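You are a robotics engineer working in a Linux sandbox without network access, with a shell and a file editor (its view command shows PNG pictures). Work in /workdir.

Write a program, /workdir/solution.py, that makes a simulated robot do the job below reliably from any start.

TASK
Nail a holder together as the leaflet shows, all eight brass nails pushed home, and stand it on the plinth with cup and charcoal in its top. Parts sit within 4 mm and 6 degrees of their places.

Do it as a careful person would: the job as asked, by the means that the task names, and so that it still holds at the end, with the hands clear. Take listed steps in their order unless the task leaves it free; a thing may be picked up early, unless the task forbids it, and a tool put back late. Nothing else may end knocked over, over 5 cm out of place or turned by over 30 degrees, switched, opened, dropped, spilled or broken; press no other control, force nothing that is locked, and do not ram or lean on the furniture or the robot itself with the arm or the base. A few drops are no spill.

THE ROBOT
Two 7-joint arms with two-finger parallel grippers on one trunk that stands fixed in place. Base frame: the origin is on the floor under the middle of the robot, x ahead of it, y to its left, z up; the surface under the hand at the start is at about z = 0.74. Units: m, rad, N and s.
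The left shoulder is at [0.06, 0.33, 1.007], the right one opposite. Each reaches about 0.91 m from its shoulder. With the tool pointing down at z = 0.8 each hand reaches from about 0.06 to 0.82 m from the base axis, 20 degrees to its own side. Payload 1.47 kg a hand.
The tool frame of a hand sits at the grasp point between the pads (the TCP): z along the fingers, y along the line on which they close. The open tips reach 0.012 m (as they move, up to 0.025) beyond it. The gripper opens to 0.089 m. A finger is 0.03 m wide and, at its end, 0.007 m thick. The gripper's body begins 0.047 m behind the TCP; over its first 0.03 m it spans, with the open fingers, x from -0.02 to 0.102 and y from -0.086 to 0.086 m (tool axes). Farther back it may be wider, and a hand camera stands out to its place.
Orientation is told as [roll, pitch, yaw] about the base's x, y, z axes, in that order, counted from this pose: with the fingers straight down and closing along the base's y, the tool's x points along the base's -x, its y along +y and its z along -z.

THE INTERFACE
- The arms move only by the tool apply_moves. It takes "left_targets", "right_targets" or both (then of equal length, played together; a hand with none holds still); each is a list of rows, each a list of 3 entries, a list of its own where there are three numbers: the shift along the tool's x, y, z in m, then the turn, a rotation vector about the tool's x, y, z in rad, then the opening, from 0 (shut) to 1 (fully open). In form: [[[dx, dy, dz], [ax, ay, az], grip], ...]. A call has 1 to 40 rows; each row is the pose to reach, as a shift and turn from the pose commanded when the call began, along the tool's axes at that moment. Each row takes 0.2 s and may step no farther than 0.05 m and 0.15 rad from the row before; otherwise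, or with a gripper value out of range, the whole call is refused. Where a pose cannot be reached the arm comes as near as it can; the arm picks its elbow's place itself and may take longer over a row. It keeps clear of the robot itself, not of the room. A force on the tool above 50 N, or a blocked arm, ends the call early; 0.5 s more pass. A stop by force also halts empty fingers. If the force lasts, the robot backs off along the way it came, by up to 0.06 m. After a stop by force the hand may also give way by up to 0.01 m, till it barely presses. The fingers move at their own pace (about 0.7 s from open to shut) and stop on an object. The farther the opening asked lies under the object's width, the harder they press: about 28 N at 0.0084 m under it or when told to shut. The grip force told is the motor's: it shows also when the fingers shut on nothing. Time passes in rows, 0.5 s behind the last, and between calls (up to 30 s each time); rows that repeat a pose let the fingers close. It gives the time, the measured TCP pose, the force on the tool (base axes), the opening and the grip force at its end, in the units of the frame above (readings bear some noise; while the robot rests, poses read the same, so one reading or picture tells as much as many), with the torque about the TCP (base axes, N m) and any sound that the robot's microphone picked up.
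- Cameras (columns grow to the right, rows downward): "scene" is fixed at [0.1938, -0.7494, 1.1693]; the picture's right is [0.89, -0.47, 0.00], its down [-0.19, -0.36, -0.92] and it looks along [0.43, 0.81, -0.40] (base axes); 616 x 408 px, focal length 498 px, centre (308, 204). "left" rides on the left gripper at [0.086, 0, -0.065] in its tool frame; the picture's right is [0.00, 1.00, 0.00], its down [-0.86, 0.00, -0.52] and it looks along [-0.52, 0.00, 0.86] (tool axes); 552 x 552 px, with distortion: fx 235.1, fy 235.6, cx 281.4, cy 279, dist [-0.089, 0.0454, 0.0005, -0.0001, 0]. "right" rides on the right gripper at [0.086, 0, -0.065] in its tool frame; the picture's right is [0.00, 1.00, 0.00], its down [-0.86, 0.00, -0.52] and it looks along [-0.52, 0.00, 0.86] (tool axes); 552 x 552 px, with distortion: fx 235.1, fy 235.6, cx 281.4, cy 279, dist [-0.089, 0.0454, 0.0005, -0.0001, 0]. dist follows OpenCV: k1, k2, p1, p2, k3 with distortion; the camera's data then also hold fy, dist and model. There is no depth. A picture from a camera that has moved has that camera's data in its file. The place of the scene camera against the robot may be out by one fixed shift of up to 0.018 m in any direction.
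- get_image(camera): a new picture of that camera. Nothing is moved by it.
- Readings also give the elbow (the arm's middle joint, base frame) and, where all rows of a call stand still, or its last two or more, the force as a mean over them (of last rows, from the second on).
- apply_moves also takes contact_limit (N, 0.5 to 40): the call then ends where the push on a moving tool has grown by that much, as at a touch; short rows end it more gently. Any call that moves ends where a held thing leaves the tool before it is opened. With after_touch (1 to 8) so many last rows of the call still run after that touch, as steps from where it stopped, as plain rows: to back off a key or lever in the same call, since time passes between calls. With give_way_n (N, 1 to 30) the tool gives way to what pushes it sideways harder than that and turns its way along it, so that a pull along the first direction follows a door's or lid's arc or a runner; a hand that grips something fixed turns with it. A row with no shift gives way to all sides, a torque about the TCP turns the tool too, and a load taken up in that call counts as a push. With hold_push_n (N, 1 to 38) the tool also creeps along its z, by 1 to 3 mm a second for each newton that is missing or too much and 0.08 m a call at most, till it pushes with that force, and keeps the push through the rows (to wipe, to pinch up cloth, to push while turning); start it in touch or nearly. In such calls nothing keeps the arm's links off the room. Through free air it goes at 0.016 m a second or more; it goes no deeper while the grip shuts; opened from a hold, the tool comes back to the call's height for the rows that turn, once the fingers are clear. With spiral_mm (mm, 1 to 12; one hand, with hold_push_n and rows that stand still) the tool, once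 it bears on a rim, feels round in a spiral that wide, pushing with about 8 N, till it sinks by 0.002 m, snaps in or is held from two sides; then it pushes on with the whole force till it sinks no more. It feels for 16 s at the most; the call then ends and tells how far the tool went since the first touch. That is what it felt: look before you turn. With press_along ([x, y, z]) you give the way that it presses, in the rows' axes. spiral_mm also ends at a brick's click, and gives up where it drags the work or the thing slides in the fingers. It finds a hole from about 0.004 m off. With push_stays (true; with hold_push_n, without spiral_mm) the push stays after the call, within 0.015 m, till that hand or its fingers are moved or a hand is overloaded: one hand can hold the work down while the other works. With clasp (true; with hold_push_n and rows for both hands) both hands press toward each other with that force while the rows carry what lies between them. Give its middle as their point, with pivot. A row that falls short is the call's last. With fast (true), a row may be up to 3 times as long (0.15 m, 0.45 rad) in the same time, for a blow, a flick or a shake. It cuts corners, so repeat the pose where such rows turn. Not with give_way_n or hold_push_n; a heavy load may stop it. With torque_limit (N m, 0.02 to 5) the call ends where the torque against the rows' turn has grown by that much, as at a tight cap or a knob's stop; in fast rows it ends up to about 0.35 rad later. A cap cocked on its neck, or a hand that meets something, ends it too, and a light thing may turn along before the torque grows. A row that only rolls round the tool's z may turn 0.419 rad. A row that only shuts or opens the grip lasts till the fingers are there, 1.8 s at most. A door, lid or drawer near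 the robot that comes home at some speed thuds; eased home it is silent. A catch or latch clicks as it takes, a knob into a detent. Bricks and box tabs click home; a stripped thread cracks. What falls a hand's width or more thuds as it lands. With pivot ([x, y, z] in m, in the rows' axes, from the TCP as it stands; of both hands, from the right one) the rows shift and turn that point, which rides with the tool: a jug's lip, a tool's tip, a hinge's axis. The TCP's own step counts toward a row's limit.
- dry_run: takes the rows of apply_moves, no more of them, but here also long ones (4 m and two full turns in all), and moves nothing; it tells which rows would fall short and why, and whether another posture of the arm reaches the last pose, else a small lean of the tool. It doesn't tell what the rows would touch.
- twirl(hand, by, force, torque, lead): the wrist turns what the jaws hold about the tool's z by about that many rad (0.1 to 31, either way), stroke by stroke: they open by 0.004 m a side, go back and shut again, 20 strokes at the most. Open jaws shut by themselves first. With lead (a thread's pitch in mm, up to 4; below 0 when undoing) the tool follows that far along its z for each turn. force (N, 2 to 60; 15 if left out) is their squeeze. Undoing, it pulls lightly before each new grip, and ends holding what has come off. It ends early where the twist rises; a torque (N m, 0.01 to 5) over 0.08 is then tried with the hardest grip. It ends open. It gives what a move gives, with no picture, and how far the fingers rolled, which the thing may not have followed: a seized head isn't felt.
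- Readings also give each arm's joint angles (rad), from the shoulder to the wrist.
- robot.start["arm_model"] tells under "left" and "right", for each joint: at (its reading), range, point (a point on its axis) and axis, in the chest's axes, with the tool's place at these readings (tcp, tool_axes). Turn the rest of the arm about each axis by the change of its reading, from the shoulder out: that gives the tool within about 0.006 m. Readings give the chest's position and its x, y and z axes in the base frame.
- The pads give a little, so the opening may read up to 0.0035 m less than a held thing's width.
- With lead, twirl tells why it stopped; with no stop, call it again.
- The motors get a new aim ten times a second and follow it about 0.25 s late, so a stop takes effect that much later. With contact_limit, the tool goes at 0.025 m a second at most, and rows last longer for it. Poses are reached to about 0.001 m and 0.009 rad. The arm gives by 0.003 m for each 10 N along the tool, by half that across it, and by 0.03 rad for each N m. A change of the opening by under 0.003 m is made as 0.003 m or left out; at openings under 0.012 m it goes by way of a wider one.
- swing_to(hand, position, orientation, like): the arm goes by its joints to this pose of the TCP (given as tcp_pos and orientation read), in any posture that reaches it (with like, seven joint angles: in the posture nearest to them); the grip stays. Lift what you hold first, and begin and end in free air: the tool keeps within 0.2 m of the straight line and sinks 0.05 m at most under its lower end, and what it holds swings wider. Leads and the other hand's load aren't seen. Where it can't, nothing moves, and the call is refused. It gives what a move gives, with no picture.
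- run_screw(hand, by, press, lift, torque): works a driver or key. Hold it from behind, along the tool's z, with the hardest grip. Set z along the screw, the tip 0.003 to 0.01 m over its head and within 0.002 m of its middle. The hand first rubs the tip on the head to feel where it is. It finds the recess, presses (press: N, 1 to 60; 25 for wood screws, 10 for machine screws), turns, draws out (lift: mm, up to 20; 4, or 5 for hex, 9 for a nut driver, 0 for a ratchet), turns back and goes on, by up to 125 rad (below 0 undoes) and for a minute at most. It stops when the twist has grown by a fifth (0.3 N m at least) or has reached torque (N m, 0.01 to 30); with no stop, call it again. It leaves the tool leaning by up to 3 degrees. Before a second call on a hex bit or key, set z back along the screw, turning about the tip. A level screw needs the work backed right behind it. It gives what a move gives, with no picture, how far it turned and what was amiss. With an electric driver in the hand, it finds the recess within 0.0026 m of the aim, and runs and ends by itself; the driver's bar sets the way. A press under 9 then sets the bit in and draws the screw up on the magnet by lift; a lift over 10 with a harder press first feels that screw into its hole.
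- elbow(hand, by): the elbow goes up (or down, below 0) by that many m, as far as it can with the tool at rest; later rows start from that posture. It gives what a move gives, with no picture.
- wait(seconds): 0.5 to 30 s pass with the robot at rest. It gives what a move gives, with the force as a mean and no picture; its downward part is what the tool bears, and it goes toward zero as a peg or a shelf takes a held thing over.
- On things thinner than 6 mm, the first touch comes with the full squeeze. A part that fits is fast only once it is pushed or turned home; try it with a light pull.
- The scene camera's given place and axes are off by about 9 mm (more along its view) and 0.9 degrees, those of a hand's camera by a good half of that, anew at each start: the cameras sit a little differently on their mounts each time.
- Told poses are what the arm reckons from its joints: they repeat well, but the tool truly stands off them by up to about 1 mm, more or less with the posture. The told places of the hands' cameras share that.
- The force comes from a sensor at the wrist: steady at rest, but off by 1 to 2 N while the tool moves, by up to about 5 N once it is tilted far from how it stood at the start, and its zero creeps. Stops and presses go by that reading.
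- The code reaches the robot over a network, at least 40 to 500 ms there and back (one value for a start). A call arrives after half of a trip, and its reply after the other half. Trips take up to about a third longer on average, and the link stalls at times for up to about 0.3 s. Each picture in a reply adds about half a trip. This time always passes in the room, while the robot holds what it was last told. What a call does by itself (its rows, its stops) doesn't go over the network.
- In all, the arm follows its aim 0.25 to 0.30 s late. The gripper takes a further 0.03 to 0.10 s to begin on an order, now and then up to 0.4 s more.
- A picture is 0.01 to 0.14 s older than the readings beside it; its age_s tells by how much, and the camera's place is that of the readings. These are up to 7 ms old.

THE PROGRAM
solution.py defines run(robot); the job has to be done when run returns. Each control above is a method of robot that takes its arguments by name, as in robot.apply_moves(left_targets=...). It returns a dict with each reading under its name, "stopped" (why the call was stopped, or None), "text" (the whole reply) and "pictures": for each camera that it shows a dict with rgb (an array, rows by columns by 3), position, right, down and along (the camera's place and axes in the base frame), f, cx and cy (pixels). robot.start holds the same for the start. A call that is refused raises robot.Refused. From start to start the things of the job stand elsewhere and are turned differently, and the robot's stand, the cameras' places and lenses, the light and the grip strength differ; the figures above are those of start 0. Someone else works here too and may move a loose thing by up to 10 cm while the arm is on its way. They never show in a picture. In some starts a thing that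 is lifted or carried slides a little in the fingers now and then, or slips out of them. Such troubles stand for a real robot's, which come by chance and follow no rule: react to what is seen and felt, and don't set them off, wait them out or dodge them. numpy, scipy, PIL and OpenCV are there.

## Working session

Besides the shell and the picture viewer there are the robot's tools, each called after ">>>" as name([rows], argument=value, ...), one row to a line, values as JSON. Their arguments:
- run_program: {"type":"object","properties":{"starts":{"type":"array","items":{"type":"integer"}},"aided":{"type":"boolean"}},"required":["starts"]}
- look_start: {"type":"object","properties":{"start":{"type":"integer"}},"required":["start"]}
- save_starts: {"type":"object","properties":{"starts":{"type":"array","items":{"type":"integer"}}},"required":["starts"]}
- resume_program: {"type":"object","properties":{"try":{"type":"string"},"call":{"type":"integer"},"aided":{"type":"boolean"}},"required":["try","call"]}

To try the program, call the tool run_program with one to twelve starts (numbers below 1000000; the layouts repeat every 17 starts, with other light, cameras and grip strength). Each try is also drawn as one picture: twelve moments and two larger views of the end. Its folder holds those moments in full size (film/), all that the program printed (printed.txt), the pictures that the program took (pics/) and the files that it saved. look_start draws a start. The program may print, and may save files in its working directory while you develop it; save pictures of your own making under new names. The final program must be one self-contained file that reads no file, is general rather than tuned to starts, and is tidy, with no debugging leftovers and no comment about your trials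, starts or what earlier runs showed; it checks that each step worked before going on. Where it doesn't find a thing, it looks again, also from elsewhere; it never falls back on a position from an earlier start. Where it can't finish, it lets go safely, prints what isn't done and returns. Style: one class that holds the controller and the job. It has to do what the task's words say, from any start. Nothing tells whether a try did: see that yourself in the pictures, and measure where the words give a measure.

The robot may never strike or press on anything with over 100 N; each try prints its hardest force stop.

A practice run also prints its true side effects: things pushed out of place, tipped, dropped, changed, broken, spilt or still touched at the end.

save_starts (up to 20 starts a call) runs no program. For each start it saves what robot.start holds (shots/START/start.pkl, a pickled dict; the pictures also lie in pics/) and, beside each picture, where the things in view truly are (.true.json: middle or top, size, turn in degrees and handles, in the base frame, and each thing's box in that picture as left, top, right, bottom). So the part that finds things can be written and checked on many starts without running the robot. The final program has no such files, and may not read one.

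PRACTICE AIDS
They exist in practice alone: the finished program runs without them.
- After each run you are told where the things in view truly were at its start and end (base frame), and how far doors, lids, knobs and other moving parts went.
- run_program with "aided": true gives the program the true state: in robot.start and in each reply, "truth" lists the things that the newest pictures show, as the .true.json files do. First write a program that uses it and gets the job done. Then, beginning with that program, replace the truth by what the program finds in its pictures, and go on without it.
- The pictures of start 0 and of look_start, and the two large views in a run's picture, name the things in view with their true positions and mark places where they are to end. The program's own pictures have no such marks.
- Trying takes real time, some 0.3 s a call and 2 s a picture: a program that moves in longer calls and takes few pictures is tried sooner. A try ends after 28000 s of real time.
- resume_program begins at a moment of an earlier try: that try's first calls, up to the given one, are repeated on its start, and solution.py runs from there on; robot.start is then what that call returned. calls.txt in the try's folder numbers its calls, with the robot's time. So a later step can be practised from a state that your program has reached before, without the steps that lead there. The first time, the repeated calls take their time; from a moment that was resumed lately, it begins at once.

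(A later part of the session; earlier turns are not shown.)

View /workdir/runs/043_start259/film.png

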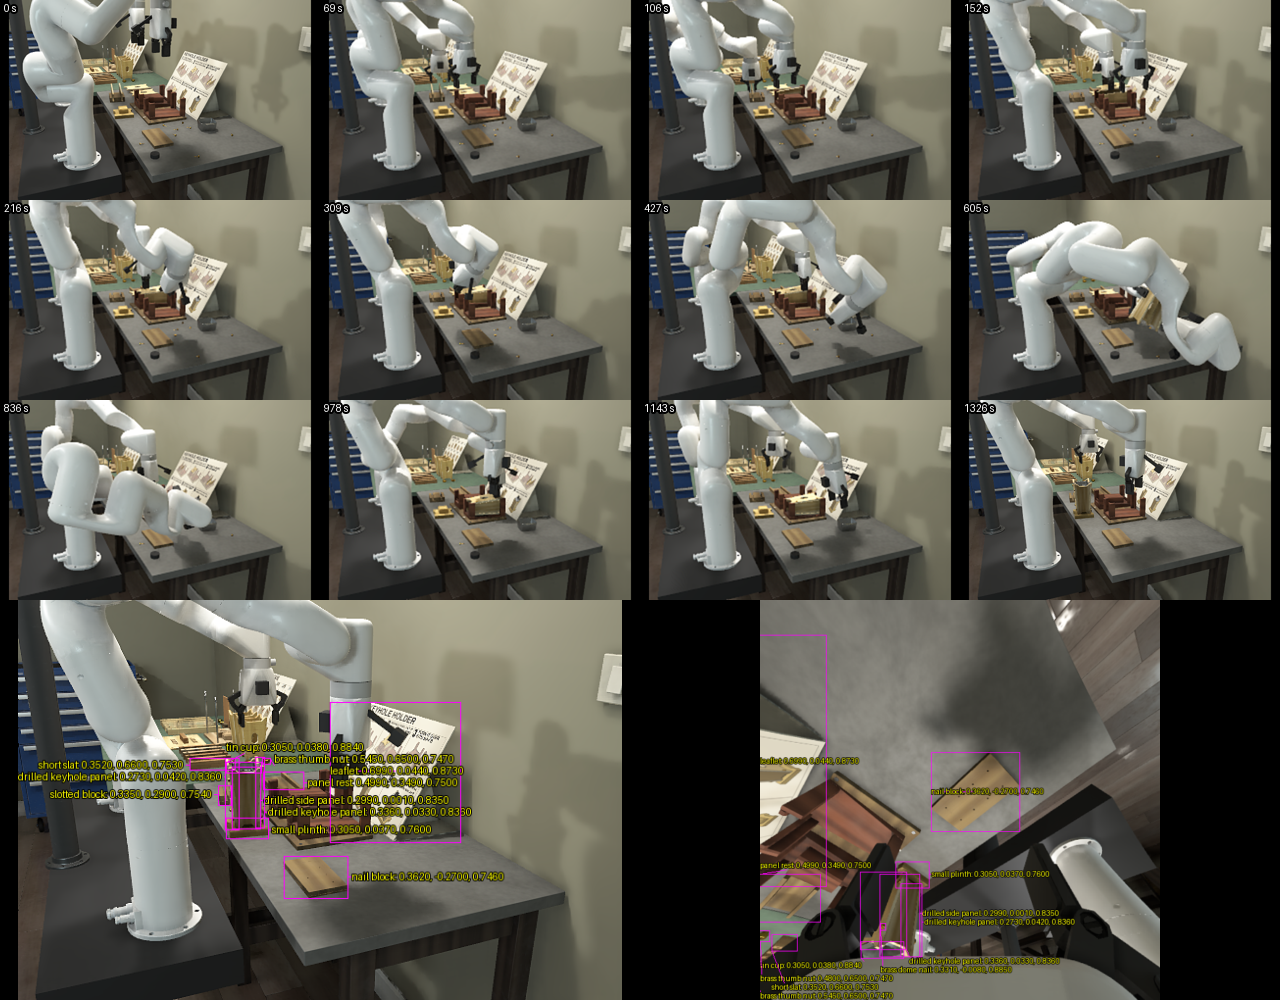

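```bash
cd /workdir && sed -n 1620,2030p solution.py
```

```text
        raise Trouble("the jig isn't to be seen")

    def survey(self):
        """Looks the table over, calibrates both cameras on the jig and finds the things."""
        jig = self.find_jig()
        self.note("jig", JIG, jig)
        self.note("borders", BORDERS, jig)
        self.note("unseen", union(box((-300, 400), (-600, 600), (0, 90)), moved(LEAFLET, shift(0.1))), jig)
        views = {LEFT: [], RIGHT: []}
        for hand, x, y, distance, yaw in SURVEY:
            views[hand].append(self.look(hand, carry(jig, [x, y, 0.02]), distance, yaw * DEG + 0.4 * self.variety))
        jigs = []
        for hand in (RIGHT, LEFT):
            nearest = sorted(views[hand], key=lambda view: norm(view.camera[:2, 3] - jig[:2, 3]))[:4]
            jig, agreement, self.correction[hand] = calibrated(nearest, jig)
            jigs.append(jig)
            if agreement < 0.5:
                raise Trouble(f"the {hand} camera can't be calibrated on the jig")
            for view in views[hand]:
                view.camera = view.told @ self.correction[hand]
                view.free = free_of_hand(view, 2.5 * MM)
        del self.things["unseen"]
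        jig = shift(*np.mean(jigs, 0)[:3, 3]) @ turn(z=heading(np.mean(jigs, 0)))
        self.note("jig", JIG, jig)
        self.note("borders", BORDERS, jig)
        views = views[LEFT] + views[RIGHT]
        foot = search(views, LEAFLET, shift(z=TABLE_TOP), carry(jig, [0.05, -0.2, 0]), carry(jig, [0.25, 0.2, 0]),
                      heading(jig) + np.arange(-10, 11, 2) * DEG, 1, 5 * MM)[0][1]
        self.note("leaflet", LEAFLET, fit_pose(views, LEAFLET, foot, LYING, solids_at(JIG, jig))[0])
        for name in ("keyhole panel 1", "keyhole panel 2", "side panel 1",
                     "side panel 2", "plinth", "nail block", "cup", "charcoal"):
            self.locate(name, views, *(jig[:2, 3] + TABLE))
        for name, (shape, panel) in STANDS.items():
            first, second = self.things[panel + " 1"].pose, self.things[panel + " 2"].pose
            self.note(name, shape, shift(*(first[:2, 3] + second[:2, 3]) / 2, TABLE_TOP) @ turn(z=heading(first)))
        self.locate_nails(views, *(jig[:2, 3] + TABLE))

    def locate(self, name, views, low, high):
        """Searches the views for a thing that rests in its usual way between two corners."""
        kind, others, best = KINDS[name.rstrip(" 12")], self.others(name, *STANDS), 0.2
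        for score, pose in search(views, kind.shape, shift(z=TABLE_TOP) @ kind.rest, low, high, kind.yaws, 10):
            if score * 0.95 > best:
                pose, agreement, _ = fit_pose(views, kind.shape, pose, LYING, solids_of(others), (4, 2, 1.5))
                if score * agreement > best and gaps(carry(pose, core_of(kind.shape)), others).min() > 0:
                    best = score * agreement
                    self.note(name, kind.shape, pose)
        if best <= 0.2:
            raise Trouble(f"the {name} isn't to be seen")

    def is_new(self, point):
        """Whether a point is off the known nails, loose or driven."""
        holes = np.vstack([carry(self.things["jig"].pose @ bay @ FACE_PLACE, HOLES) for bay in (BAY_A, BAY_B)])
        driven = norm((holes[:-self.nails_left] - point) * (1, 1, 0.5)) < 8 * MM
        return gaps(point[None], self.loose_nails())[0] > 3 * MM and not driven.any()

    def new_brass(self, views, low, high):
        """Where the views show brass between two corners that isn't a known nail."""
        solids = solids_of([item for item in self.others("table") if item.shape is not NAIL])
        for plainness, spot in brass_spots(views, solids, low, high):
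            if self.is_new(spot):
                yield plainness, spot, solids

    def note_nail(self, kind, pose):
        self.nails_seen += 1
        return self.note(f"{kind} {self.nails_seen}", NAIL, pose)

    def locate_nails(self, views, low, high):
        for plainness, spot, solids in self.new_brass(views, low, high):
            if len(self.loose_nails()) < self.nails_left and plainness > 0.09:
                pose, like = resting_nail(views, spot, solids, LYING_NAILS)
                if like * plainness > 0.085:
                    self.note_nail("nail", pose)

    def looks_at(self, points, distance=0.25, yaws=()):
        """Views of as many of the points as a free hand can look at."""
        views = []
        for point, yaw in zip(points, [*yaws, *self.chance.uniform(0.5, 1.5, len(points)) * np.pi]):
            hand = min(OTHER, key=lambda hand: norm(point - self.arm[hand].point[0]) + bool(self.load[hand]))
            with contextlib.suppress(NoWay):
                self.make_way(OTHER[hand], shift(*point) @ shift(z=distance - 0.07) @ DOWN)
                self.set_fingers(hand, WIDE_OPEN)
                views.append(self.look(hand, point, distance, yaw))
        if not views:
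            raise Trouble("no hand can look there")
        return views

    def lookouts(self, place=None):
        """Views with the corners of the area that they cover: first round a place, then of the whole table."""
        jig = self.things["jig"].pose
        if place is not None:
            middle = np.clip(place[:2], *(jig[:2, 3] + TABLE * 0.8))
            points = at_height(middle + np.array(circle(0.085, 5)) + self.chance.normal(0, 0.01, (5, 2)),
                               TABLE_TOP + 0.02)
            yield self.looks_at(points), middle - 0.2, middle + 0.2
        points = carry(jig, [(x, y, 0.02) for y in np.linspace(-0.42, 0.38, 7)
                             for x in (-0.15, 0, 0.17) if x <= 0 or abs(y) > 0.25])
        yield self.looks_at(points + self.chance.normal(0, 0.01, points.shape)), *(jig[:2, 3] + TABLE * 1.05)

    def find_nail(self, place=None):
        """Looks for one more nail, with a close look at everything that might be one."""
        for views, low, high in self.lookouts(place):
            for plainness, spot, solids in itertools.islice(self.new_brass(views, low, high), 3 + self.variety):
                yaws = (np.arange(4) + self.chance.uniform()) * np.pi / 2
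                near = self.looks_at([spot - 0.045 * turn(z=yaw)[:3, 0] for yaw in yaws], 0.15, yaws)
                pose, like = fallen_nail(near, spot, solids, self.chance)
                if like > 0.6 and self.is_new(pose[:3, 3]):
                    return self.note_nail("fallen nail", pose)
        raise Trouble("a nail isn't to be seen")

    def find_again(self, item):
        """Looks for a thing that has been moved or has fallen, and gives it as it now lies."""
        if item.shape is NAIL:
            del self.things[item.name]
            return self.find_nail(item.pose[:3, 3])
        item.lost, others = True, self.others(item.name)
        sunk = [shift(z=-depth) @ item.pose for depth in np.arange(0, item.pose[2, 3] - TABLE_TOP, 6 * MM)]
        for views, low, high in self.lookouts(item.pose[:3, 3]):
            resting = [pose for _, pose in search(views, item.shape, shift(z=TABLE_TOP) @ item.kind.rest,
                                                  low, high, item.kind.yaws, 6)]
            fits = [weighed_fit(views, item.shape, pose, LYING, others, 1.05) for pose in [item.pose] + resting]
            fallen = [self.taken_from] + sunk + search_fallen(views, item.shape, others, low, high, self.chance)
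            fits += [weighed_fit(views, item.shape, pose, LOOSE, others, 1) for pose in fallen]
            pose, merit = max(fits, key=lambda fit: fit[1])
            if merit > 0.55 - 0.02 * self.variety:
                return self.note(item.name, item.shape, pose)
        raise Trouble(f"the {item.name} isn't to be seen")

    # Choosing hands and grips

    def ways(self, item, poses, grips, putting=False, hands=(LEFT, RIGHT)):
        """The ways in which a hand can hold a thing at any of the (cost, pose) pairs, the best first."""
        ways, others = [], self.others(item.name, "table")
        for grip in sorted(grips, key=lambda grip: grip.cost):
            if sum(way.cost < grip.cost for way in ways) > 60 and not putting:
                break
            rise, opening = (grip.rise, grip.release) if putting else (np.eye(4), grip.opening)
            tools = np.array([rise @ pose @ grip.tool for _, pose in poses])
            possible = clearance(tools, opening, [self.things["table"]]) > -MM
            if not possible.any() or clearance([grip.tool], opening, [thing("", item.shape, np.eye(4))])[0] < -MM:
                continue
            for (cost, pose), tool, room in zip(itertools.compress(poses, possible), tools[possible],
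                                                access(tools[possible], opening, others)):
                for hand in hands if room > 0 else ():
                    crossing = (7 * max(-SIDE[hand] * tool[1, 3] - 0.05, 0)
                                + 30 * max(0.36 - norm(tool[:2, 3] - self.arm[OTHER[hand]].point[0, :2]), 0))
                    effort = self.plan(hand, [ways_out(tool), tool], haste=0.1 * (self.load[hand] is item))[0]
                    if effort < np.inf:
                        ways.append(SimpleNamespace(cost=cost + grip.cost + squeeze(room) + crossing + effort,
                                                    hand=hand, grip=grip, pose=pose))
        return sorted(ways, key=lambda way: way.cost)

    def picks(self, item, grips):
        """The ways to pick a thing up, or the way in which it is held. Awkward ways don't count for a nail."""
        holds = [SimpleNamespace(cost=0, hand=hand, grip=item.grip) for hand in OTHER if self.load[hand] is item]
        return holds or [way for way in self.ways(item, [(0, item.pose @ twin) for twin in item.kind.twins], grips)
                         if item.shape is not NAIL or way.cost < 8 + self.variety]

    def choose(self, item, targets):
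        """The best ways to hold a thing one after the other, from picking it up to having it at a target."""
        def cost(chain):
            return sum(way.cost for way in chain) + 4 * sum(a.hand != b.hand for a, b in zip(chain, chain[1:]))

        def judge(chain):
            return 0 if chain[-2].hand == chain[-1].hand or can_pass(chain[-2].grip, chain[-1].grip) else np.inf

        kind = item.kind
        for first, between, last in ((kind.grips, [], kind.grips), (kind.all_grips, kind.between, kind.last)):
            chains = [[pick] for pick in self.picks(item, first)]
            chains += [[pick, SimpleNamespace(cost=grip.cost, hand=OTHER[pick.hand], grip=grip)]
                       for pick, in chains for grip in between if can_pass(pick.grip, grip)]
            last = [*last, item.grip] if item.grip and item.shape is not NAIL else last
            puts = {(put.hand, id(put.grip)): put
                    for put in self.ways(item, targets, last if chains else [], True)[::-1]}
            chains = [chain + [put] for chain in chains for put in puts.values()
                      if put.hand != chain[-1].hand or put.grip is chain[-1].grip]
            best = self.cheapest([(cost(chain), chain) for chain in chains], judge)
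            if best:
                return best
        return None

    def best_target(self, hand, targets):
        """The one of the (cost, pose) targets that a hand can best bring its load to."""
        load = self.load[hand]
        ways = self.ways(load, targets, [load.grip], True, [hand])
        if not ways:
            raise Trouble(f"there is no room to put the {load.name}")
        return self.cheapest([(way.cost, way.pose) for way in ways])

    def open_spots(self, item, count):
        """(Cost, point) pairs on the table that both hands reach well, with room for a thing and away from the edge."""
        jig = self.things["jig"].pose
        grid = ground_grid(TABLE[0] + 0.05, TABLE[1] - 0.05, 0.01).reshape(-1, 2)
        points = carry(jig, at_height(grid, 0.005))
        room = gaps(points, self.others(item.name, "table")) - min(item.size, 0.06)
        far = np.max([norm(points[:, :2] - arm.point[0, :2]) for arm in self.arm.values()], 0)
        inside = grid[:, 0] - TABLE[0, 0]
        costs = (15 * norm(points[:, :2] - HANDY) + 150 * (0.04 - room).clip(0) + np.where(room > 0.015, 0, np.inf)
                 + 30 * (0.11 - inside).clip(0) + 100 * (item.size - inside).clip(0) + 100 * (far - 0.72).clip(0))
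        spots = []
        while len(spots) < count and costs.min() < np.inf:
            spots.append((costs.min(), at_height(points[costs.argmin(), :2], TABLE_TOP)))
            costs[norm(points - spots[-1][1]) < 0.07] = np.inf
        return spots

    def meeting(self, giver, grip, first):
        """Where a hand best holds out its load for its partner to come by way of a first pose and grip it."""
        taker, load = OTHER[giver], self.load[giver]
        relative = load.pose @ grip.tool
        facing = unit(relative[:3, 2] - [0, 0, 1]) * SIDE[giver]
        upright = turn_between(facing, [0, 1, 0]) @ shift(*-carry(relative, [0, 0, 0.02]))
        spots = self.open_spots(load, 5)
        spots += [(spots[0][0] + 8, (self.things["jig"].pose[0, 3] + x, 0, TABLE_TOP)) for x in (-0.14, -0.05)]
        options = []
        for (cost, spot), z, yaw, roll, pitch in itertools.product(spots, (0.06, 0.1, 0.15, 0.21, 0.28),
                                                                   both_ways(25), both_ways(25), range(0, 360, 30)):
            pose = shift(*spot) @ shift(z=z) @ turn(z=yaw * DEG) @ turn(x=roll * DEG) @ turn(y=pitch * DEG) @ upright
            pointing = pose[:3, 2] + (pose @ relative)[:3, 2]
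            options.append((cost / 2 + 12 * z + (abs(yaw) + abs(roll)) / 80
                            + norm(pointing) - pointing @ [0.4, 0, -0.9], pose))

        def judge(pose):
            taking = [pose @ load.pose @ first, pose @ relative]
            rooms = clearance([pose], load.width, self.others(), load), clearance(taking, grip.opening, self.others())
            if np.concatenate(rooms).min() < 0.03:
                return np.inf
            cost = self.plan(giver, [pose, pose @ shift(z=-0.07)], haste=0.04)[0]
            return cost + self.plan(taker, taking, haste=0.01)[0] - 1.5 if cost < np.inf else cost

        pose = self.cheapest(options, judge)
        if pose is None:
            raise Trouble(f"the hands can't meet to pass the {load.name}")
        return pose

    def strain(self, poses):
        """The cost of poses that are too far for either arm."""
        return 500 * max(min(max(overreach(arm, pose) for pose in poses) for arm in self.arm.values()) + 0.02, 0)

    def optima(self, fault, bounds):
        """Searches an angle and numbers within bounds for the least fault, in each eighth of a turn."""
        def searched(angle, span, rounds, start="latinhypercube"):
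            return differential_evolution(fault, [(angle - span, angle + span), *bounds], maxiter=rounds,
                                          popsize=5, init=start, rng=self.chance, polish=False)

        rough = sorted((searched(angle, 0.4, 35) for angle in np.arange(8) * np.pi / 4), key=lambda best: best.fun)
        return [searched(best.x[0], 0.8, 90, best.population) for best in rough[:3]] + rough[3:]

    def best_pinch(self, item):
        """The best way to catch a nail in a tight place, however it then sits in the fingers.

        Its head should lie midway between them, as it rolls off when one finger comes first.
        """
        def stance(numbers):
            yaw, roll, lean, aside, off, opening = numbers
            tool = turn(z=yaw) @ turn(roll, lean) @ DOWN
            tips = carry(tool, (aside, off * opening, tip_reach(opening)))
            lowest = carry(tool, hand_probes(round(opening / MM))[0])[:, 2].min()
            return placed(tool, (*(head - tips)[:2], body[:, 2].min() - lowest)), opening

        def fault(numbers):
            tool, opening = stance(numbers)
            aside, off, depth = (carry(inverse(tool), head) - (0, 0, tip_reach(opening))) / MM
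            cover = min(-depth, 15.5 - abs(aside), 0.85 * (13 - abs(aside)) - 0.53 * depth)
            return (squeeze(access(shift(z=2 * MM) @ tool[None], opening, others)[0])
                    + squeeze(1.5 * gaps(body, [hand_at(tool, opening)]).min() - MM)
                    + max(4.5 - cover, 0) ** 2 + 0.4 * abs(off) + 4 * (tool[:3, 1] @ item.pose[:3, 2]) ** 2
                    + 20 * abs(numbers[1]) + 40 * opening + self.strain([tool]))

        head, others, ways = item.pose[:3, 3], self.others(item.name, "table"), []
        body = carry(item.pose, np.vstack([NAIL.corners, NAIL_BALLS[:, :3]]))
        for best in self.optima(fault, [(-0.15, 0.15), (-0.7, 0.7), (-0.016, 0.016), (-0.4, 0.4), (0.012, 0.044)]):
            tool, opening = stance(best.x)
            grip = grips_at(inverse(item.pose) @ shift(z=1.5 * MM) @ tool @ shift(z=tip_reach(12 * MM)),
                            12, opening / MM, cost=best.fun, play=11)[0]
            ways += self.ways(item, [(0, item.pose)], [grip])
        return self.cheapest([(way.cost, way) for way in ways if way.grip.cost < 25])

    def best_push(self, item):
        """The best push on a thing: the hand, its pose from the thing's middle, and its way."""
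        def stroke(numbers):
            bearing, roll, lean, yaw, aside, back, far = numbers
            tool = turn(roll, lean) @ turn(z=yaw) @ DOWN
            tips = carry(tool, hand_probes(0)[0])
            weights = np.exp(-tips[:, 2] / (4 * MM))
            lowest = np.r_[np.average(tips[:, :2], 0, weights), tips[:, 2].min() - body[:, 2].min()]
            start, end = carry(turn(z=bearing), [(-back, aside, 0), (far - back, aside, 0)])
            return shift(*start - lowest) @ tool, end - start

        def stages(tool, way):
            return [shift(*middle + part * way + (0, 0, 2 * MM)) @ tool for part in np.linspace(0, 1, 9)]

        def fault(numbers):
            tool, way = stroke(numbers)
            tools = stages(tool, way)
            touch = gaps(body - np.linspace(0, way, 20)[:, None], [hand_at(shift(z=-2 * MM) @ tool, 0)])
            shove = way * np.maximum.accumulate(touch[:, heavy].min(1) < 0).mean()
            free = gaps(middle + body * (1, 1, 0.3) + np.linspace(0, shove, 4)[1:, None], others).min(1)
            return (squeeze(min(clearance(tools, 0, others).min(), 2 * touch[0].min()))
                    + self.strain(tools[::8]) + 4 * norm(numbers[1:3])
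                    + 6 * abs(numbers[4]) / item.size + 300 * abs(0.035 - norm(shove)) + 20 * (not shove.any())
                    + (0.03 - free).clip(0) @ (80, 80, 200) + (-free).clip(0).sum() / MM
                    + 100 * (norm((middle + shove)[:2] - HANDY) - norm(middle[:2] - HANDY)))

        def judge(option):
            hand, tool, way = option
            tools = stages(tool, way)
            astray = norm((middle + way)[:2] - HANDY) > max(norm(middle[:2] - HANDY), 0.42)
            if astray or clearance(tools, 0, others).min() < 0:
                return np.inf
            return self.plan(hand, [shift(z=0.07) @ tools[0], *tools[::8]])[0]

        middle, others, options = item.pose[:3, 3], self.others(item.name, "table"), []
        outline = np.vstack([item.shape.corners, edge_samples(item.shape, item.size / 5).points])
        body = carry(item.pose, outline) - middle
        heavy = norm(body) < (1.5 * HEAD_RADIUS if item.shape is NAIL else np.inf)
        for best in self.optima(fault, [(-0.7, 0.7), (-0.7, 0.7), (-4, 4), (-item.size, item.size),
                                        (0, item.size + 0.02), (0.01, 0.06)]):
            options += [(best.fun, (hand, *stroke(best.x))) for hand in OTHER]
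        best = self.cheapest(options, judge)
        if not best:
            raise Trouble(f"there is no way to shift the {item.name}")
        return best

    # Taking, passing and putting

    def refit(self, item, views, spread, frame=None):
        """Corrects a thing's pose from the views. Tells whether they show it there; a hidden nail is taken on trust."""
        loads = [self.held(hand) for hand, load in self.load.items() if load and load.name != item.name]
        around = solids_of(self.others(item.name, "table") + loads)
        if item.shape is NAIL:
            balls = carry(item.pose, NAIL_BALLS[:, :3])
            screens = [planes for planes in around if item.name in self.things
                       and gap_to(balls - (0, 0, 6 * MM), [planes]).min() > 0]
            if screens and not any(in_sight(view, balls, grown(screens, MM)).mean() > 0.6 for view in views):
                return True
            patches = [patch_of(view, balls, 11 * MM, grown(screens, MM)) for view in views]
            steps = np.vstack([np.zeros(6), self.chance.normal(0, 0.35, (400, 6)) * spread])
            fit = fit_loose_nail if item.name in self.things else functools.partial(fit_nail, frame=frame)
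            pose, agreement = fit(patches, [nudged(item.pose, step, frame) for step in steps], spread)
        else:
            steps = (self.chance.normal(0, 0.6, (25, 6)) if item.name in self.things
                     else self.chance.normal(0, 0.7, (300, 6)))
            pose, agreement = best_fit(views, item.shape, item.pose, spread, around, frame, steps)
        shown = agreement > (max(0.56 - 0.02 * self.variety, 0.45) if item.name in self.things else 0.45)
        if shown:
            item.pose = pose
        return shown

    def confirm(self, item, views, spread):
        if not self.refit(item, views, spread):
            item.lost = True
            raise Trouble(f"the {item.name} isn't where it was")

    def check(self, name):
        """Looks whether a thing still stands where it did."""
        item = self.things[name]
        self.confirm(item, self.looks_at([item.pose[:3, 3]] * 2, 0.22, (np.pi / 2, np.pi)), LYING)

    def held(self, hand):
        load = self.load[hand]
        return thing(load.name, load.shape, self.measured(hand) @ load.pose)

    def measure_load(self, hand, views, spread=None, frame=shift(z=0.02)):
        """Corrects how a load sits in a hand, by shifts along and turns about the axes of a frame on the tool."""
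        item, tool = self.held(hand), self.measured(hand)
        usual = PINCHED if self.width(hand) < 0.02 else SPANNED if item.size > 0.07 or self.variety else SUNK
        if not self.refit(item, views, spread or usual, tool @ frame):
            raise Trouble(f"the {item.name} isn't to be seen in the {hand} hand")
        self.load[hand].pose = inverse(tool) @ item.pose

    def inspect(self, hand):
        """Has the other hand look at a load from the side, which shows even a far turn in the fingers."""
        partner, load, middle, across = OTHER[hand], self.load[hand], self.held(hand).pose[:3, 3], self.aim[hand][:3, 1]
        along = unit(across * np.sign(across @ (middle - self.arm[partner].point[0])) - (0, 0, 0.7))
        views = [self.picture(hand)]
        self.set_fingers(partner, WIDE_OPEN)
        with contextlib.suppress(NoWay):
            views.append(self.look(partner, middle, 0.22, np.arctan2(along[1], along[0]), along))
        with contextlib.suppress(Trouble):
            self.measure_load(hand, views, TURNED)
        load.grip = SimpleNamespace(**{**vars(load.grip), "tool": inverse(load.pose)})

    def reach(self, hand, tool, force=5, slack=2.5 * MM):
        """Feels its way to a pose, and goes back if it meets something before. A single touch may be a mere brush."""
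        start = self.aim[hand]
        for _ in range(2):
            if self.move(hand, tool, slack + 3 * MM, contact_limit=force) or close(self.aim[hand], tool, slack, 0.05):
                return
        self.move(hand, start)
        raise Trouble(f"the {hand} hand met something")

    def grasp(self, hand, item, grip):
        width = self.set_fingers(hand, grip.width - grip.play - 8 * MM)
        if abs(width - grip.width) > grip.play:
            self.set_fingers(hand, grip.opening)
            raise Trouble(f"the {hand} hand missed the {item.name}")
        pose = inverse(self.measured(hand)) @ item.pose @ grip.tool
        load = self.load[hand] = thing(item.name, item.shape, shift(pose[0, 3], 0, pose[2, 3]) @ inverse(grip.tool))
        load.width, load.grip = width, grip

    def let_go(self, hand):
        load, self.load[hand] = self.load[hand], None
        self.set_fingers(hand, load.grip.release)

    def hover(self, hand, tool, least, opening=None):
        """Takes a hand close to a pose, with a straight way left. Gives the shift from that pose."""
        self.make_way(OTHER[hand], tool)
        pose = self.clear_of(hand, tool, 10 * MM, least, opening)
        self.travel(hand, pose, tool)
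        return pose @ inverse(tool)

    def take(self, item, way):
```

```bash
cd /workdir && sed -n 2030,2425p solution.py
```

```text
    def take(self, item, way):
        """Picks a thing up. Till that has worked, it counts as lost."""
        hand, grip = way.hand, way.grip
        item.pose = way.pose
        self.set_fingers(hand, WIDE_OPEN)
        offset = self.hover(hand, item.pose @ grip.tool, 0.04, grip.opening)
        self.confirm(item, [self.picture(hand)], LYING)
        tool = (item.pose if sure(grip) else way.pose) @ grip.tool
        room = access(tool[None], grip.opening, self.others(item.name, "table"))[0]
        if room < -MM or not close(way.pose, item.pose, *(0.03, 0.6) if sure(grip) else (3 * MM, 0.2)):
            raise Trouble(f"the {item.name} lies otherwise than it seemed")
        self.opening[hand], item.lost = grip.opening, True
        self.move(hand, offset @ tool)
        ground = self.others(item.name) if item.shape is NAIL else [self.things["table"]]
        if clearance([tool], grip.opening, ground)[0] < 2.5 * MM:
            self.reach(hand, shift(z=-3.5 * MM) @ tool, 3, 6 * MM)
        else:
            self.reach(hand, tool)
        self.grasp(hand, item, grip)
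        self.taken_from = self.things.pop(item.name).pose
        self.move(hand, self.clear_of(hand, tool, 10 * MM, 0.04), contact_limit=15)

    def hand_over(self, giver, grip):
        taker, load, spread, frame = OTHER[giver], self.load[giver], LOOSE, shift(z=0.02)
        if load.shape is NAIL:
            tilt = 0.6 if load.width > HEAD_RADIUS else 0
            spread, frame = [0.01, 0.01, 0.01, tilt, tilt, 0], load.pose
        else:
            self.measure_load(giver, [self.picture(giver)])
        near = grip.tool @ shift(z=-0.02 - 0.45 * load.size)
        far = near @ shift(x=-0.075, z=-0.03)
        pose = self.meeting(giver, grip, far)
        self.set_fingers(taker, grip.opening)
        self.make_way(taker, pose)
        self.travel(giver, pose, pose @ shift(z=-0.07))
        item = self.held(giver)
        self.travel(taker, item.pose @ far, item.pose @ grip.tool)
        views = [self.picture(taker)]
        self.move(taker, item.pose @ near)
        self.measure_load(giver, views + [self.picture(taker)], spread, frame)
        item = self.held(giver)
        self.move(taker, item.pose @ near)
        self.reach(taker, item.pose @ grip.tool, 4, 3 * MM)
        self.grasp(taker, item, grip)
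        self.let_go(giver)
        self.move(giver, pose @ shift(z=-0.07))

    def fetch(self, item, targets):
        """Gets a thing into a hand that can bring it to one of the (cost, pose) targets. Gives hand and pose."""
        for load in self.load.values():
            if load and load is not item:
                self.find_again(self.set_aside(load))
        for _ in range(6):
            chain = self.choose(item, targets)
            if chain:
                if not self.load[chain[0].hand]:
                    self.take(item, chain[0])
                for giver, taker in zip(chain, chain[1:]):
                    if giver.hand != taker.hand:
                        self.hand_over(giver.hand, taker.grip)
                return chain[-1].hand, self.best_target(chain[-1].hand, targets)
            if not self.ways(item, targets, item.kind.grips, True):
                break
            item = self.set_aside(item)
            item = self.find_again(item) if item.lost else item
        raise Trouble(f"there is no way to hold the {item.name}")

    def set_aside(self, item):
        """Lays a thing on a free part of the table that is easy to reach. If it can't be gripped, it is pushed."""
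        pick = self.cheapest([(way.cost, way) for way in self.picks(item, item.kind.all_grips)])
        if not pick and item.shape is NAIL and self.variety % 4 < 3:
            pick = self.best_pinch(item)
        if not pick:
            return self.dislodge(item)
        if not self.load[pick.hand]:
            self.take(item, pick)
        load, targets = self.load[pick.hand], []
        for extra, pose in ((0, self.held(pick.hand).pose), (3, DOWN @ load.pose)):
            foot, tips = (-(points @ pose[2, :3]).min()
                          for points in (item.shape.corners, carry(load.grip.tool, hand_shape(load.width).corners)))
            targets += [(cost + extra + max(tips - foot, 0) / MM,
                         shift(*spot) @ turn(z=yaw * DEG) @ placed(pose, (0, 0, max(foot, tips) + 0.5 * MM)))
                        for cost, spot in self.open_spots(item, 5) for yaw in range(0, 360, 45)]
        tool = self.best_target(pick.hand, targets) @ inverse(load.pose)
        self.hover(pick.hand, tool, 0.03)
        item = self.set_down(pick.hand, tool, 25 * MM)
        item.lost = True
        return item

    def dislodge(self, item):
        """Pushes a thing out of a tight place. A nail at the foot of the plinth is freed by pushing that away."""
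        plinth = self.things["plinth"]
        if item.shape is not NAIL or gaps(item.pose[None, :3, 3], [plinth])[0] > 12 * MM:
            return self.push(item)
        self.find_again(self.push(plinth))
        item.lost = True
        return item

    def push(self, item):
        """Pushes a thing toward the open with the shut finger tips."""
        hand, tool, way = self.best_push(item)
        self.set_fingers(hand, WIDE_OPEN)
        offset = self.hover(hand, shift(*item.pose[:3, 3]) @ tool, 0.04, MM)
        self.confirm(item, [self.picture(hand)], LYING)
        tool, item.lost = shift(*item.pose[:3, 3]) @ tool, True
        self.opening[hand] = 0
        self.move(hand, offset @ tool)
        self.reach(hand, shift(z=-3 * MM) @ tool, 3, 6 * MM)
        self.move(hand, shift(z=MM) @ placed(tool, self.measured(hand)[:3, 3]))
        self.move(hand, shift(*way) @ self.aim[hand], 1, 2 * MM, contact_limit=8)
        self.move(hand, self.clear_of(hand, self.aim[hand], AIR, 0.05), contact_limit=15)
        return item

    def set_down(self, hand, tool, slack, bears=True):
        """Lowers a load to a pose or till it bears on something near it, and lets it go there."""
        load, start, width = self.load[hand], self.aim[hand], self.width(hand)
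        deepest = shift(z=-(slack + 4 * MM) * bears) @ tool
        self.move(hand, deepest, 2 * slack + 6 * MM, contact_limit=10 if load.size > 0.07 else 4)
        if not close(self.measured(hand), tool, slack + MM, 0.1) or abs(self.width(hand) - width) > slack / 5:
            self.move(hand, start)
            raise Trouble(f"the {load.name} doesn't come to rest where it should")
        self.move(hand, shift(z=self.measured(hand)[2, 3] - self.aim[hand][2, 3]) @ self.aim[hand])
        item = self.note(load.name, load.shape, self.held(hand).pose)
        self.let_go(hand)
        self.move(hand, self.clear_of(hand, self.aim[hand], AIR, 0.05), contact_limit=10)
        if self.room(hand, [self.aim[hand]], WIDE_OPEN)[0] > 5 * MM:
            self.set_fingers(hand, WIDE_OPEN)
        return item

    def base_in(self, views, base, insist=False):
        """Where the views show a thing that something is put on. The jig is fixed, so it tells how the arm is off."""
        around = solids_of(self.others(base.name, "table") + [self.held(hand) for hand in OTHER if self.load[hand]])
        if base.kind:
            insist = insist and edges_shown(views, base.shape, base.pose, around) > 0.09
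            (self.confirm if insist else self.refit)(base, views, LYING)
            return base.pose
        pose, agreement, _ = fit_pose(views, base.shape, base.pose, SLIGHT, around, (10, 7, 5, 3, 2, 1.5))
        return pose if agreement > 0.45 else base.pose

    def check_supports(self, load, target):
        """Has the free hand look whether the things that a load is to rest on are still there."""
        outline = carry(target, edge_samples(load.shape, 5 * MM).points)
        supports = [item for item in self.others()
                    if item.kind and item.shape is not NAIL and gaps(outline, [item]).min() < 3 * MM]
        views = self.looks_at([target[:3, 3]] * 2) if supports else []
        for item in supports:
            self.confirm(item, views, SEATED)

    def seated(self, item, base, place, views):
        """Whether the views show a thing in its place on a base."""
        target = self.base_in(views, base) @ place
        item.pose, agreement, _ = fit_pose(views, item.shape, target, SEATED,
                                           solids_of(self.others(item.name, "table")), (4, 3, 2, 1.5))
        return (agreement > 0.6 or self.refit(item, views, LOOSE)) and sits(item, target)

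    def place(self, name, base, *places):
        """Brings a thing to any of its places on a base, unless it is there."""
        base, item = self.things[base], self.things.get(name)
        if item and any(sits(item, base.pose @ place, 5 * MM) for place in places):
            return
        hand, target = self.fetch(item or self.load[LEFT] or self.load[RIGHT],
                                  [(0, base.pose @ place) for place in places])
        load, place = self.load[hand], inverse(base.pose) @ target
        if self.variety % 3 == 2:
            self.check_supports(load, target)
        offset = self.hover(hand, load.grip.rise @ target @ inverse(load.pose), 0.02)
        views, before = [self.picture(hand)], load.pose
        self.measure_load(hand, views)
        if load.width < 0.02 and not close(load.pose, before, 2 * MM, 2 * DEG):
            self.inspect(hand)
            self.make_way(OTHER[hand], target @ inverse(load.pose))
        seen = self.base_in(views, base, self.variety % 2 == 0)
        tool = load.grip.rise @ seen @ place @ inverse(load.pose)
        if access(tool[None], load.width, self.others())[0] < -3 * MM:
            raise Trouble(f"the {name} has turned so that the hand has no room")
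        self.move(hand, shift(z=-5 * MM) @ offset @ tool)
        item = self.set_down(hand, tool, 3.5 * MM, not load.grip.rise[2, 3])
        views = [self.picture(hand)]
        if not self.seated(item, base, place, views):
            views += self.looks_at([item.pose[:3, 3] + offset for offset in 4 * AROUND[::2]], 0.2)
            if not self.seated(item, base, place, views):
                self.confirm(item, views, LOOSE)
                raise Trouble(f"the {name} doesn't sit in its place")

    # Nailing

    def next_nail(self, targets):
        """The nail in a hand, or else one that is easy to bring. Those in the way of the work go first."""
        def judge(nail):
            chain = self.choose(nail, targets)
            return sum(way.cost for way in chain) / 4 if chain else 3.5

        bay = (self.things["jig"].pose @ BAY_B)[:2, 3]
        options = [(100 * min(norm(nail.pose[:2, 3] - bay), 0.15) - 50 * nail.pose[2, 3], nail)
                   for nail in self.loose_nails()]
        return self.load[LEFT] or self.load[RIGHT] or self.cheapest(options, judge) or self.find_nail()

    def reseat(self, hand):
        """Passes a nail that sits badly to the other hand, so that it can be taken anew."""
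        load = self.load[hand]
        grips = [(grip.cost, grip) for grip in load.kind.between if can_pass(load.grip, grip)]
        self.hand_over(hand, self.cheapest(grips))

    def set_nail(self, name, hole):
        """Sticks a nail through a hole of a keyhole panel into the side panel under it."""
        panel = self.things[name]
        mouth = panel.pose @ shift(*hole) @ OVER
        targets = [(abs(yaw) / 40, mouth @ turn(z=(side + yaw) * DEG) @ at_mm(z=-10))
                   for side in (-90, 90) for yaw in both_ways(15, 30)]
        hand, target = self.fetch(self.next_nail(targets), targets)
        load, mouth = self.load[hand], placed(target, mouth[:3, 3])
        inward = shift(*-7 * MM * np.sign(hole[1]) * panel.pose[:3, 1])

        def at(depth):
            return mouth @ shift(z=depth * MM - NAIL_LENGTH) @ inverse(load.pose)

        # A look tells how the nail leans, a touch on the panel how far it stands out, another look where the hole is.
        self.make_way(OTHER[hand], at(16))
        self.travel(hand, inward @ at(-10), at(16))
        view = self.picture(hand)
        self.confirm(panel, [view], SEATED)
        self.measure_load(hand, [view], [0.01, 0.002, 0, 0.5, 0, 0], shift(*load.pose[:3, 3]))
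        room = clearance([at(9)], load.width, self.others())[0]
        if abs(load.pose[1, 2]) > 0.42 or room < -MM or self.plan(hand, [at(-10), at(9)])[0] == np.inf:
            self.reseat(hand)
            raise Trouble("a nail leans too much in the fingers")
        self.move(hand, inward @ at(-10))
        if self.move(hand, inward @ at(8), 18 * MM, 0.6 * MM, contact_limit=3):
            self.move(hand, inward @ at(-10))
            self.reseat(hand)
            raise Trouble("a nail doesn't stand out of the fingers")
        touch = self.measured(hand)
        self.move(hand, inverse(inward) @ at_mm(z=8 + 20 * abs(load.pose[1, 2])) @ self.aim[hand])
        view = self.picture(hand)
        self.confirm(panel, [view], SEATED)
        point, darkness = hole_in(view, placed(mouth, carry(panel.pose, hole)))
        if darkness < 0.1:
            raise Trouble("a nail hole isn't to be seen")
        mouth = placed(mouth, point)
        load.pose = load.pose @ shift(z=-carry(inverse(mouth) @ touch @ load.pose, NAIL_POINT)[2])
        self.measure_load(hand, [view], [0.01, 0.002, 0, 0.03, 0, 0], shift(*carry(load.pose, NAIL_POINT)))

        # Neither a lean toward the camera nor the hole in the side panel shows, so these are felt for.
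        self.snapped = False
        for load.pose in [nudged(load.pose, (0, 0, 0, 0, lean * DEG, 0)) for lean in both_ways(4, 8, 12, 16) + [0]]:
            self.move(hand, at(-2.5))
            self.move(hand, at(5), 1, 0.7 * MM, contact_limit=3)
            if (at(5) - self.measured(hand))[:3, 3] @ mouth[:3, 2] < 3.2 * MM:
                break
            self.move(hand, at(-2.5))
        else:
            self.move(hand, at(-10))
            self.reseat(hand)
            raise Trouble("a nail missed its hole")
        for mouth in [shift(*panel.pose[:3, :2] @ offset) @ mouth for offset in SPIRAL]:
            self.move(hand, at(4))
            if self.press(hand, at(15), 6) < 4.7 * MM:
                break
        self.press(hand, at(15), 16)
        self.let_go(hand)
        self.nails_left -= 1
        self.standing = hand, placed(turn_between(self.aim[hand][:3, 2], mouth[:3, 2]) @ self.aim[hand], mouth[:3, 3])
        self.move(hand, at(-8))

    def nail(self, name, hole):
        """Sets a nail and presses on it with the shut finger tips till it snaps home."""
        if not self.standing:
            self.set_nail(name, hole)
        hand, mouth = self.standing
        leans = [(abs(lean) / 2, turn(y=lean * DEG) @ shift(lean / 3 * MM, 0, -tip_reach(0)))
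                 for lean in both_ways(7, 14, 20)]
        stroke = np.array([mouth @ at_mm(z=-23), mouth])
        tips = self.cheapest(leans, lambda tips: min(self.plan(hand, stroke @ tips)[0], 99))

        def at(height):
            return mouth @ at_mm(z=-height) @ tips

        self.make_way(OTHER[hand], at(0))
        self.travel(hand, at(23), at(0))
        self.set_fingers(hand, 0)
        self.press(hand, at(0), 38)
        height = (at(0) - self.measured(hand))[:3, 3] @ mouth[:3, 2]
        self.move(hand, at(30))
        if not self.snapped:
            self.set_fingers(hand, WIDE_OPEN)
            head = carry(mouth, [0, 0, HEAD_HALF - max(height, 2 * HEAD_HALF)])
            if height > 9.5 * MM or not brass_at(self.picture(hand), head):
                self.standing, self.nails_left = None, self.nails_left + 1
                self.note_nail("fallen nail", mouth @ at_mm(z=-10))
                raise Trouble("a nail is loose")
            if height > 2 * HEAD_HALF + 1.5 * MM or self.variety < 2:
                raise Trouble("a nail doesn't go home")
        self.standing = None

    def join(self, name, panel, *parts):
        """Takes a nailed panel and the parts under it as one thing from now on."""
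        self.note(name, KINDS[name].shape, self.things.pop(panel).pose @ inverse(FACE_PLACE))
        for part in parts:
            del self.things[part]

    # The job

    def bring_near(self, name):
        """Lays a thing in the open beforehand if it will be hard to get at with the holder on the plinth."""
        if name in self.things:
            self.check(name)
            item = self.things[name]
            self.note("foreseen", HOLDER, self.things["plinth"].pose @ ON_PLINTH)
            easy = self.picks(item, item.kind.grips)
            del self.things["foreseen"]
            if not easy and self.picks(item, item.kind.all_grips):
                self.find_again(self.set_aside(item))

    def stand_clear(self):
        """Gets the hands into free air on their own sides."""
        for hand in sorted(OTHER, key=lambda hand: bool(self.load[hand])):
            self.withdraw(hand)
        for hand in (LEFT, RIGHT, LEFT):
            try:
                self.make_way(hand, shift(0.45, 0, TABLE_TOP + 0.15) @ DOWN)
            except Trouble:
                self.withdraw(hand, 3 * AIR)

    def recover(self):
        """Finds what is lost, looks at what a hand holds, and lays that down if it keeps causing trouble."""
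        self.stand_clear()
        for item in [item for item in self.things.values() if item.lost]:
            self.find_again(item)
        for hand, load in self.load.items():
            if load and load.shape is not NAIL:
                self.inspect(hand)
            if load and self.variety % 3 == 0:
                self.find_again(self.set_aside(load))

    def persist(self, steps):
        """Does the last step. After trouble it mends the placings before it and tries again with more variety.

        Gives the trouble that is left.
        """
        placings = list(itertools.takewhile(lambda step: step[1] == self.place, steps[-2::-1]))[::-1]
        for self.variety in range(TRIES):
            try:
                if self.variety:
                    self.recover()
                for _, step, *arguments in placings * bool(self.variety and not self.standing) + steps[-1:]:
                    step(*arguments)
                return None
            except self.mishaps as trouble:
                print(f"Setback: {trouble}.")
                if self.variety == TRIES - 1:
                    return trouble

    def steps(self):
        def nailing(panel):
            return [(f"push nail {number} home in {panel}", self.nail, panel, hole)
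                    for number, hole in enumerate(HOLES, 1)]

        half = turn(z=np.pi)
        return [("find the things", self.survey),
                ("stand side panel 1 in bay A", self.place, "side panel 1", "jig", BAY_A @ SIDE_PLACES[1]),
                ("stand side panel 2 in bay A", self.place, "side panel 2", "jig", BAY_A @ SIDE_PLACES[0]),
                ("lay keyhole panel 1 on", self.place, "keyhole panel 1", "jig", BAY_A @ FACE_PLACE),
                *nailing("keyhole panel 1"),
                ("", self.join, "trough", "keyhole panel 1", "side panel 1", "side panel 2"),
                ("turn it over into bay B", self.place, "trough", "jig", BAY_B @ OVER),
                ("lay keyhole panel 2 on", self.place, "keyhole panel 2", "jig", BAY_B @ FACE_PLACE),
                *nailing("keyhole panel 2"),
                ("", self.join, "holder", "keyhole panel 2", "trough"),
                ("", self.check, "plinth"),
                ("", self.bring_near, "cup"),
                ("stand the holder on the plinth", self.place, "holder", "plinth", ON_PLINTH, half @ ON_PLINTH),
                ("hang the cup in the holder", self.place, "cup", "holder", CUP_PLACE, CUP_PLACE @ half),
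                ("lay the charcoal in the cup", self.place, "charcoal", "cup", CHARCOAL_PLACE, CHARCOAL_PLACE @ half)]

    def work(self):
        steps = self.steps()
        for number in range(len(steps)):
            trouble = self.persist(steps[:number + 1])
            if trouble:
                print(f"Stopped because {trouble}. Not done:", "; ".join(name for name, *_ in steps[number:] if name))
                break
        else:
            print("The holder is nailed together and stands on the plinth with cup and charcoal.")
        for hand in OTHER:
            with contextlib.suppress(*self.mishaps):
                if self.load[hand]:
                    self.set_aside(self.load[hand])
        with contextlib.suppress(*self.mishaps):
            self.stand_clear()
            for hand in OTHER:
                self.withdraw(hand, 4 * AIR)


def run(robot):
    warnings.filterwarnings("ignore", "Gimbal lock")
    Job(robot).work()
```

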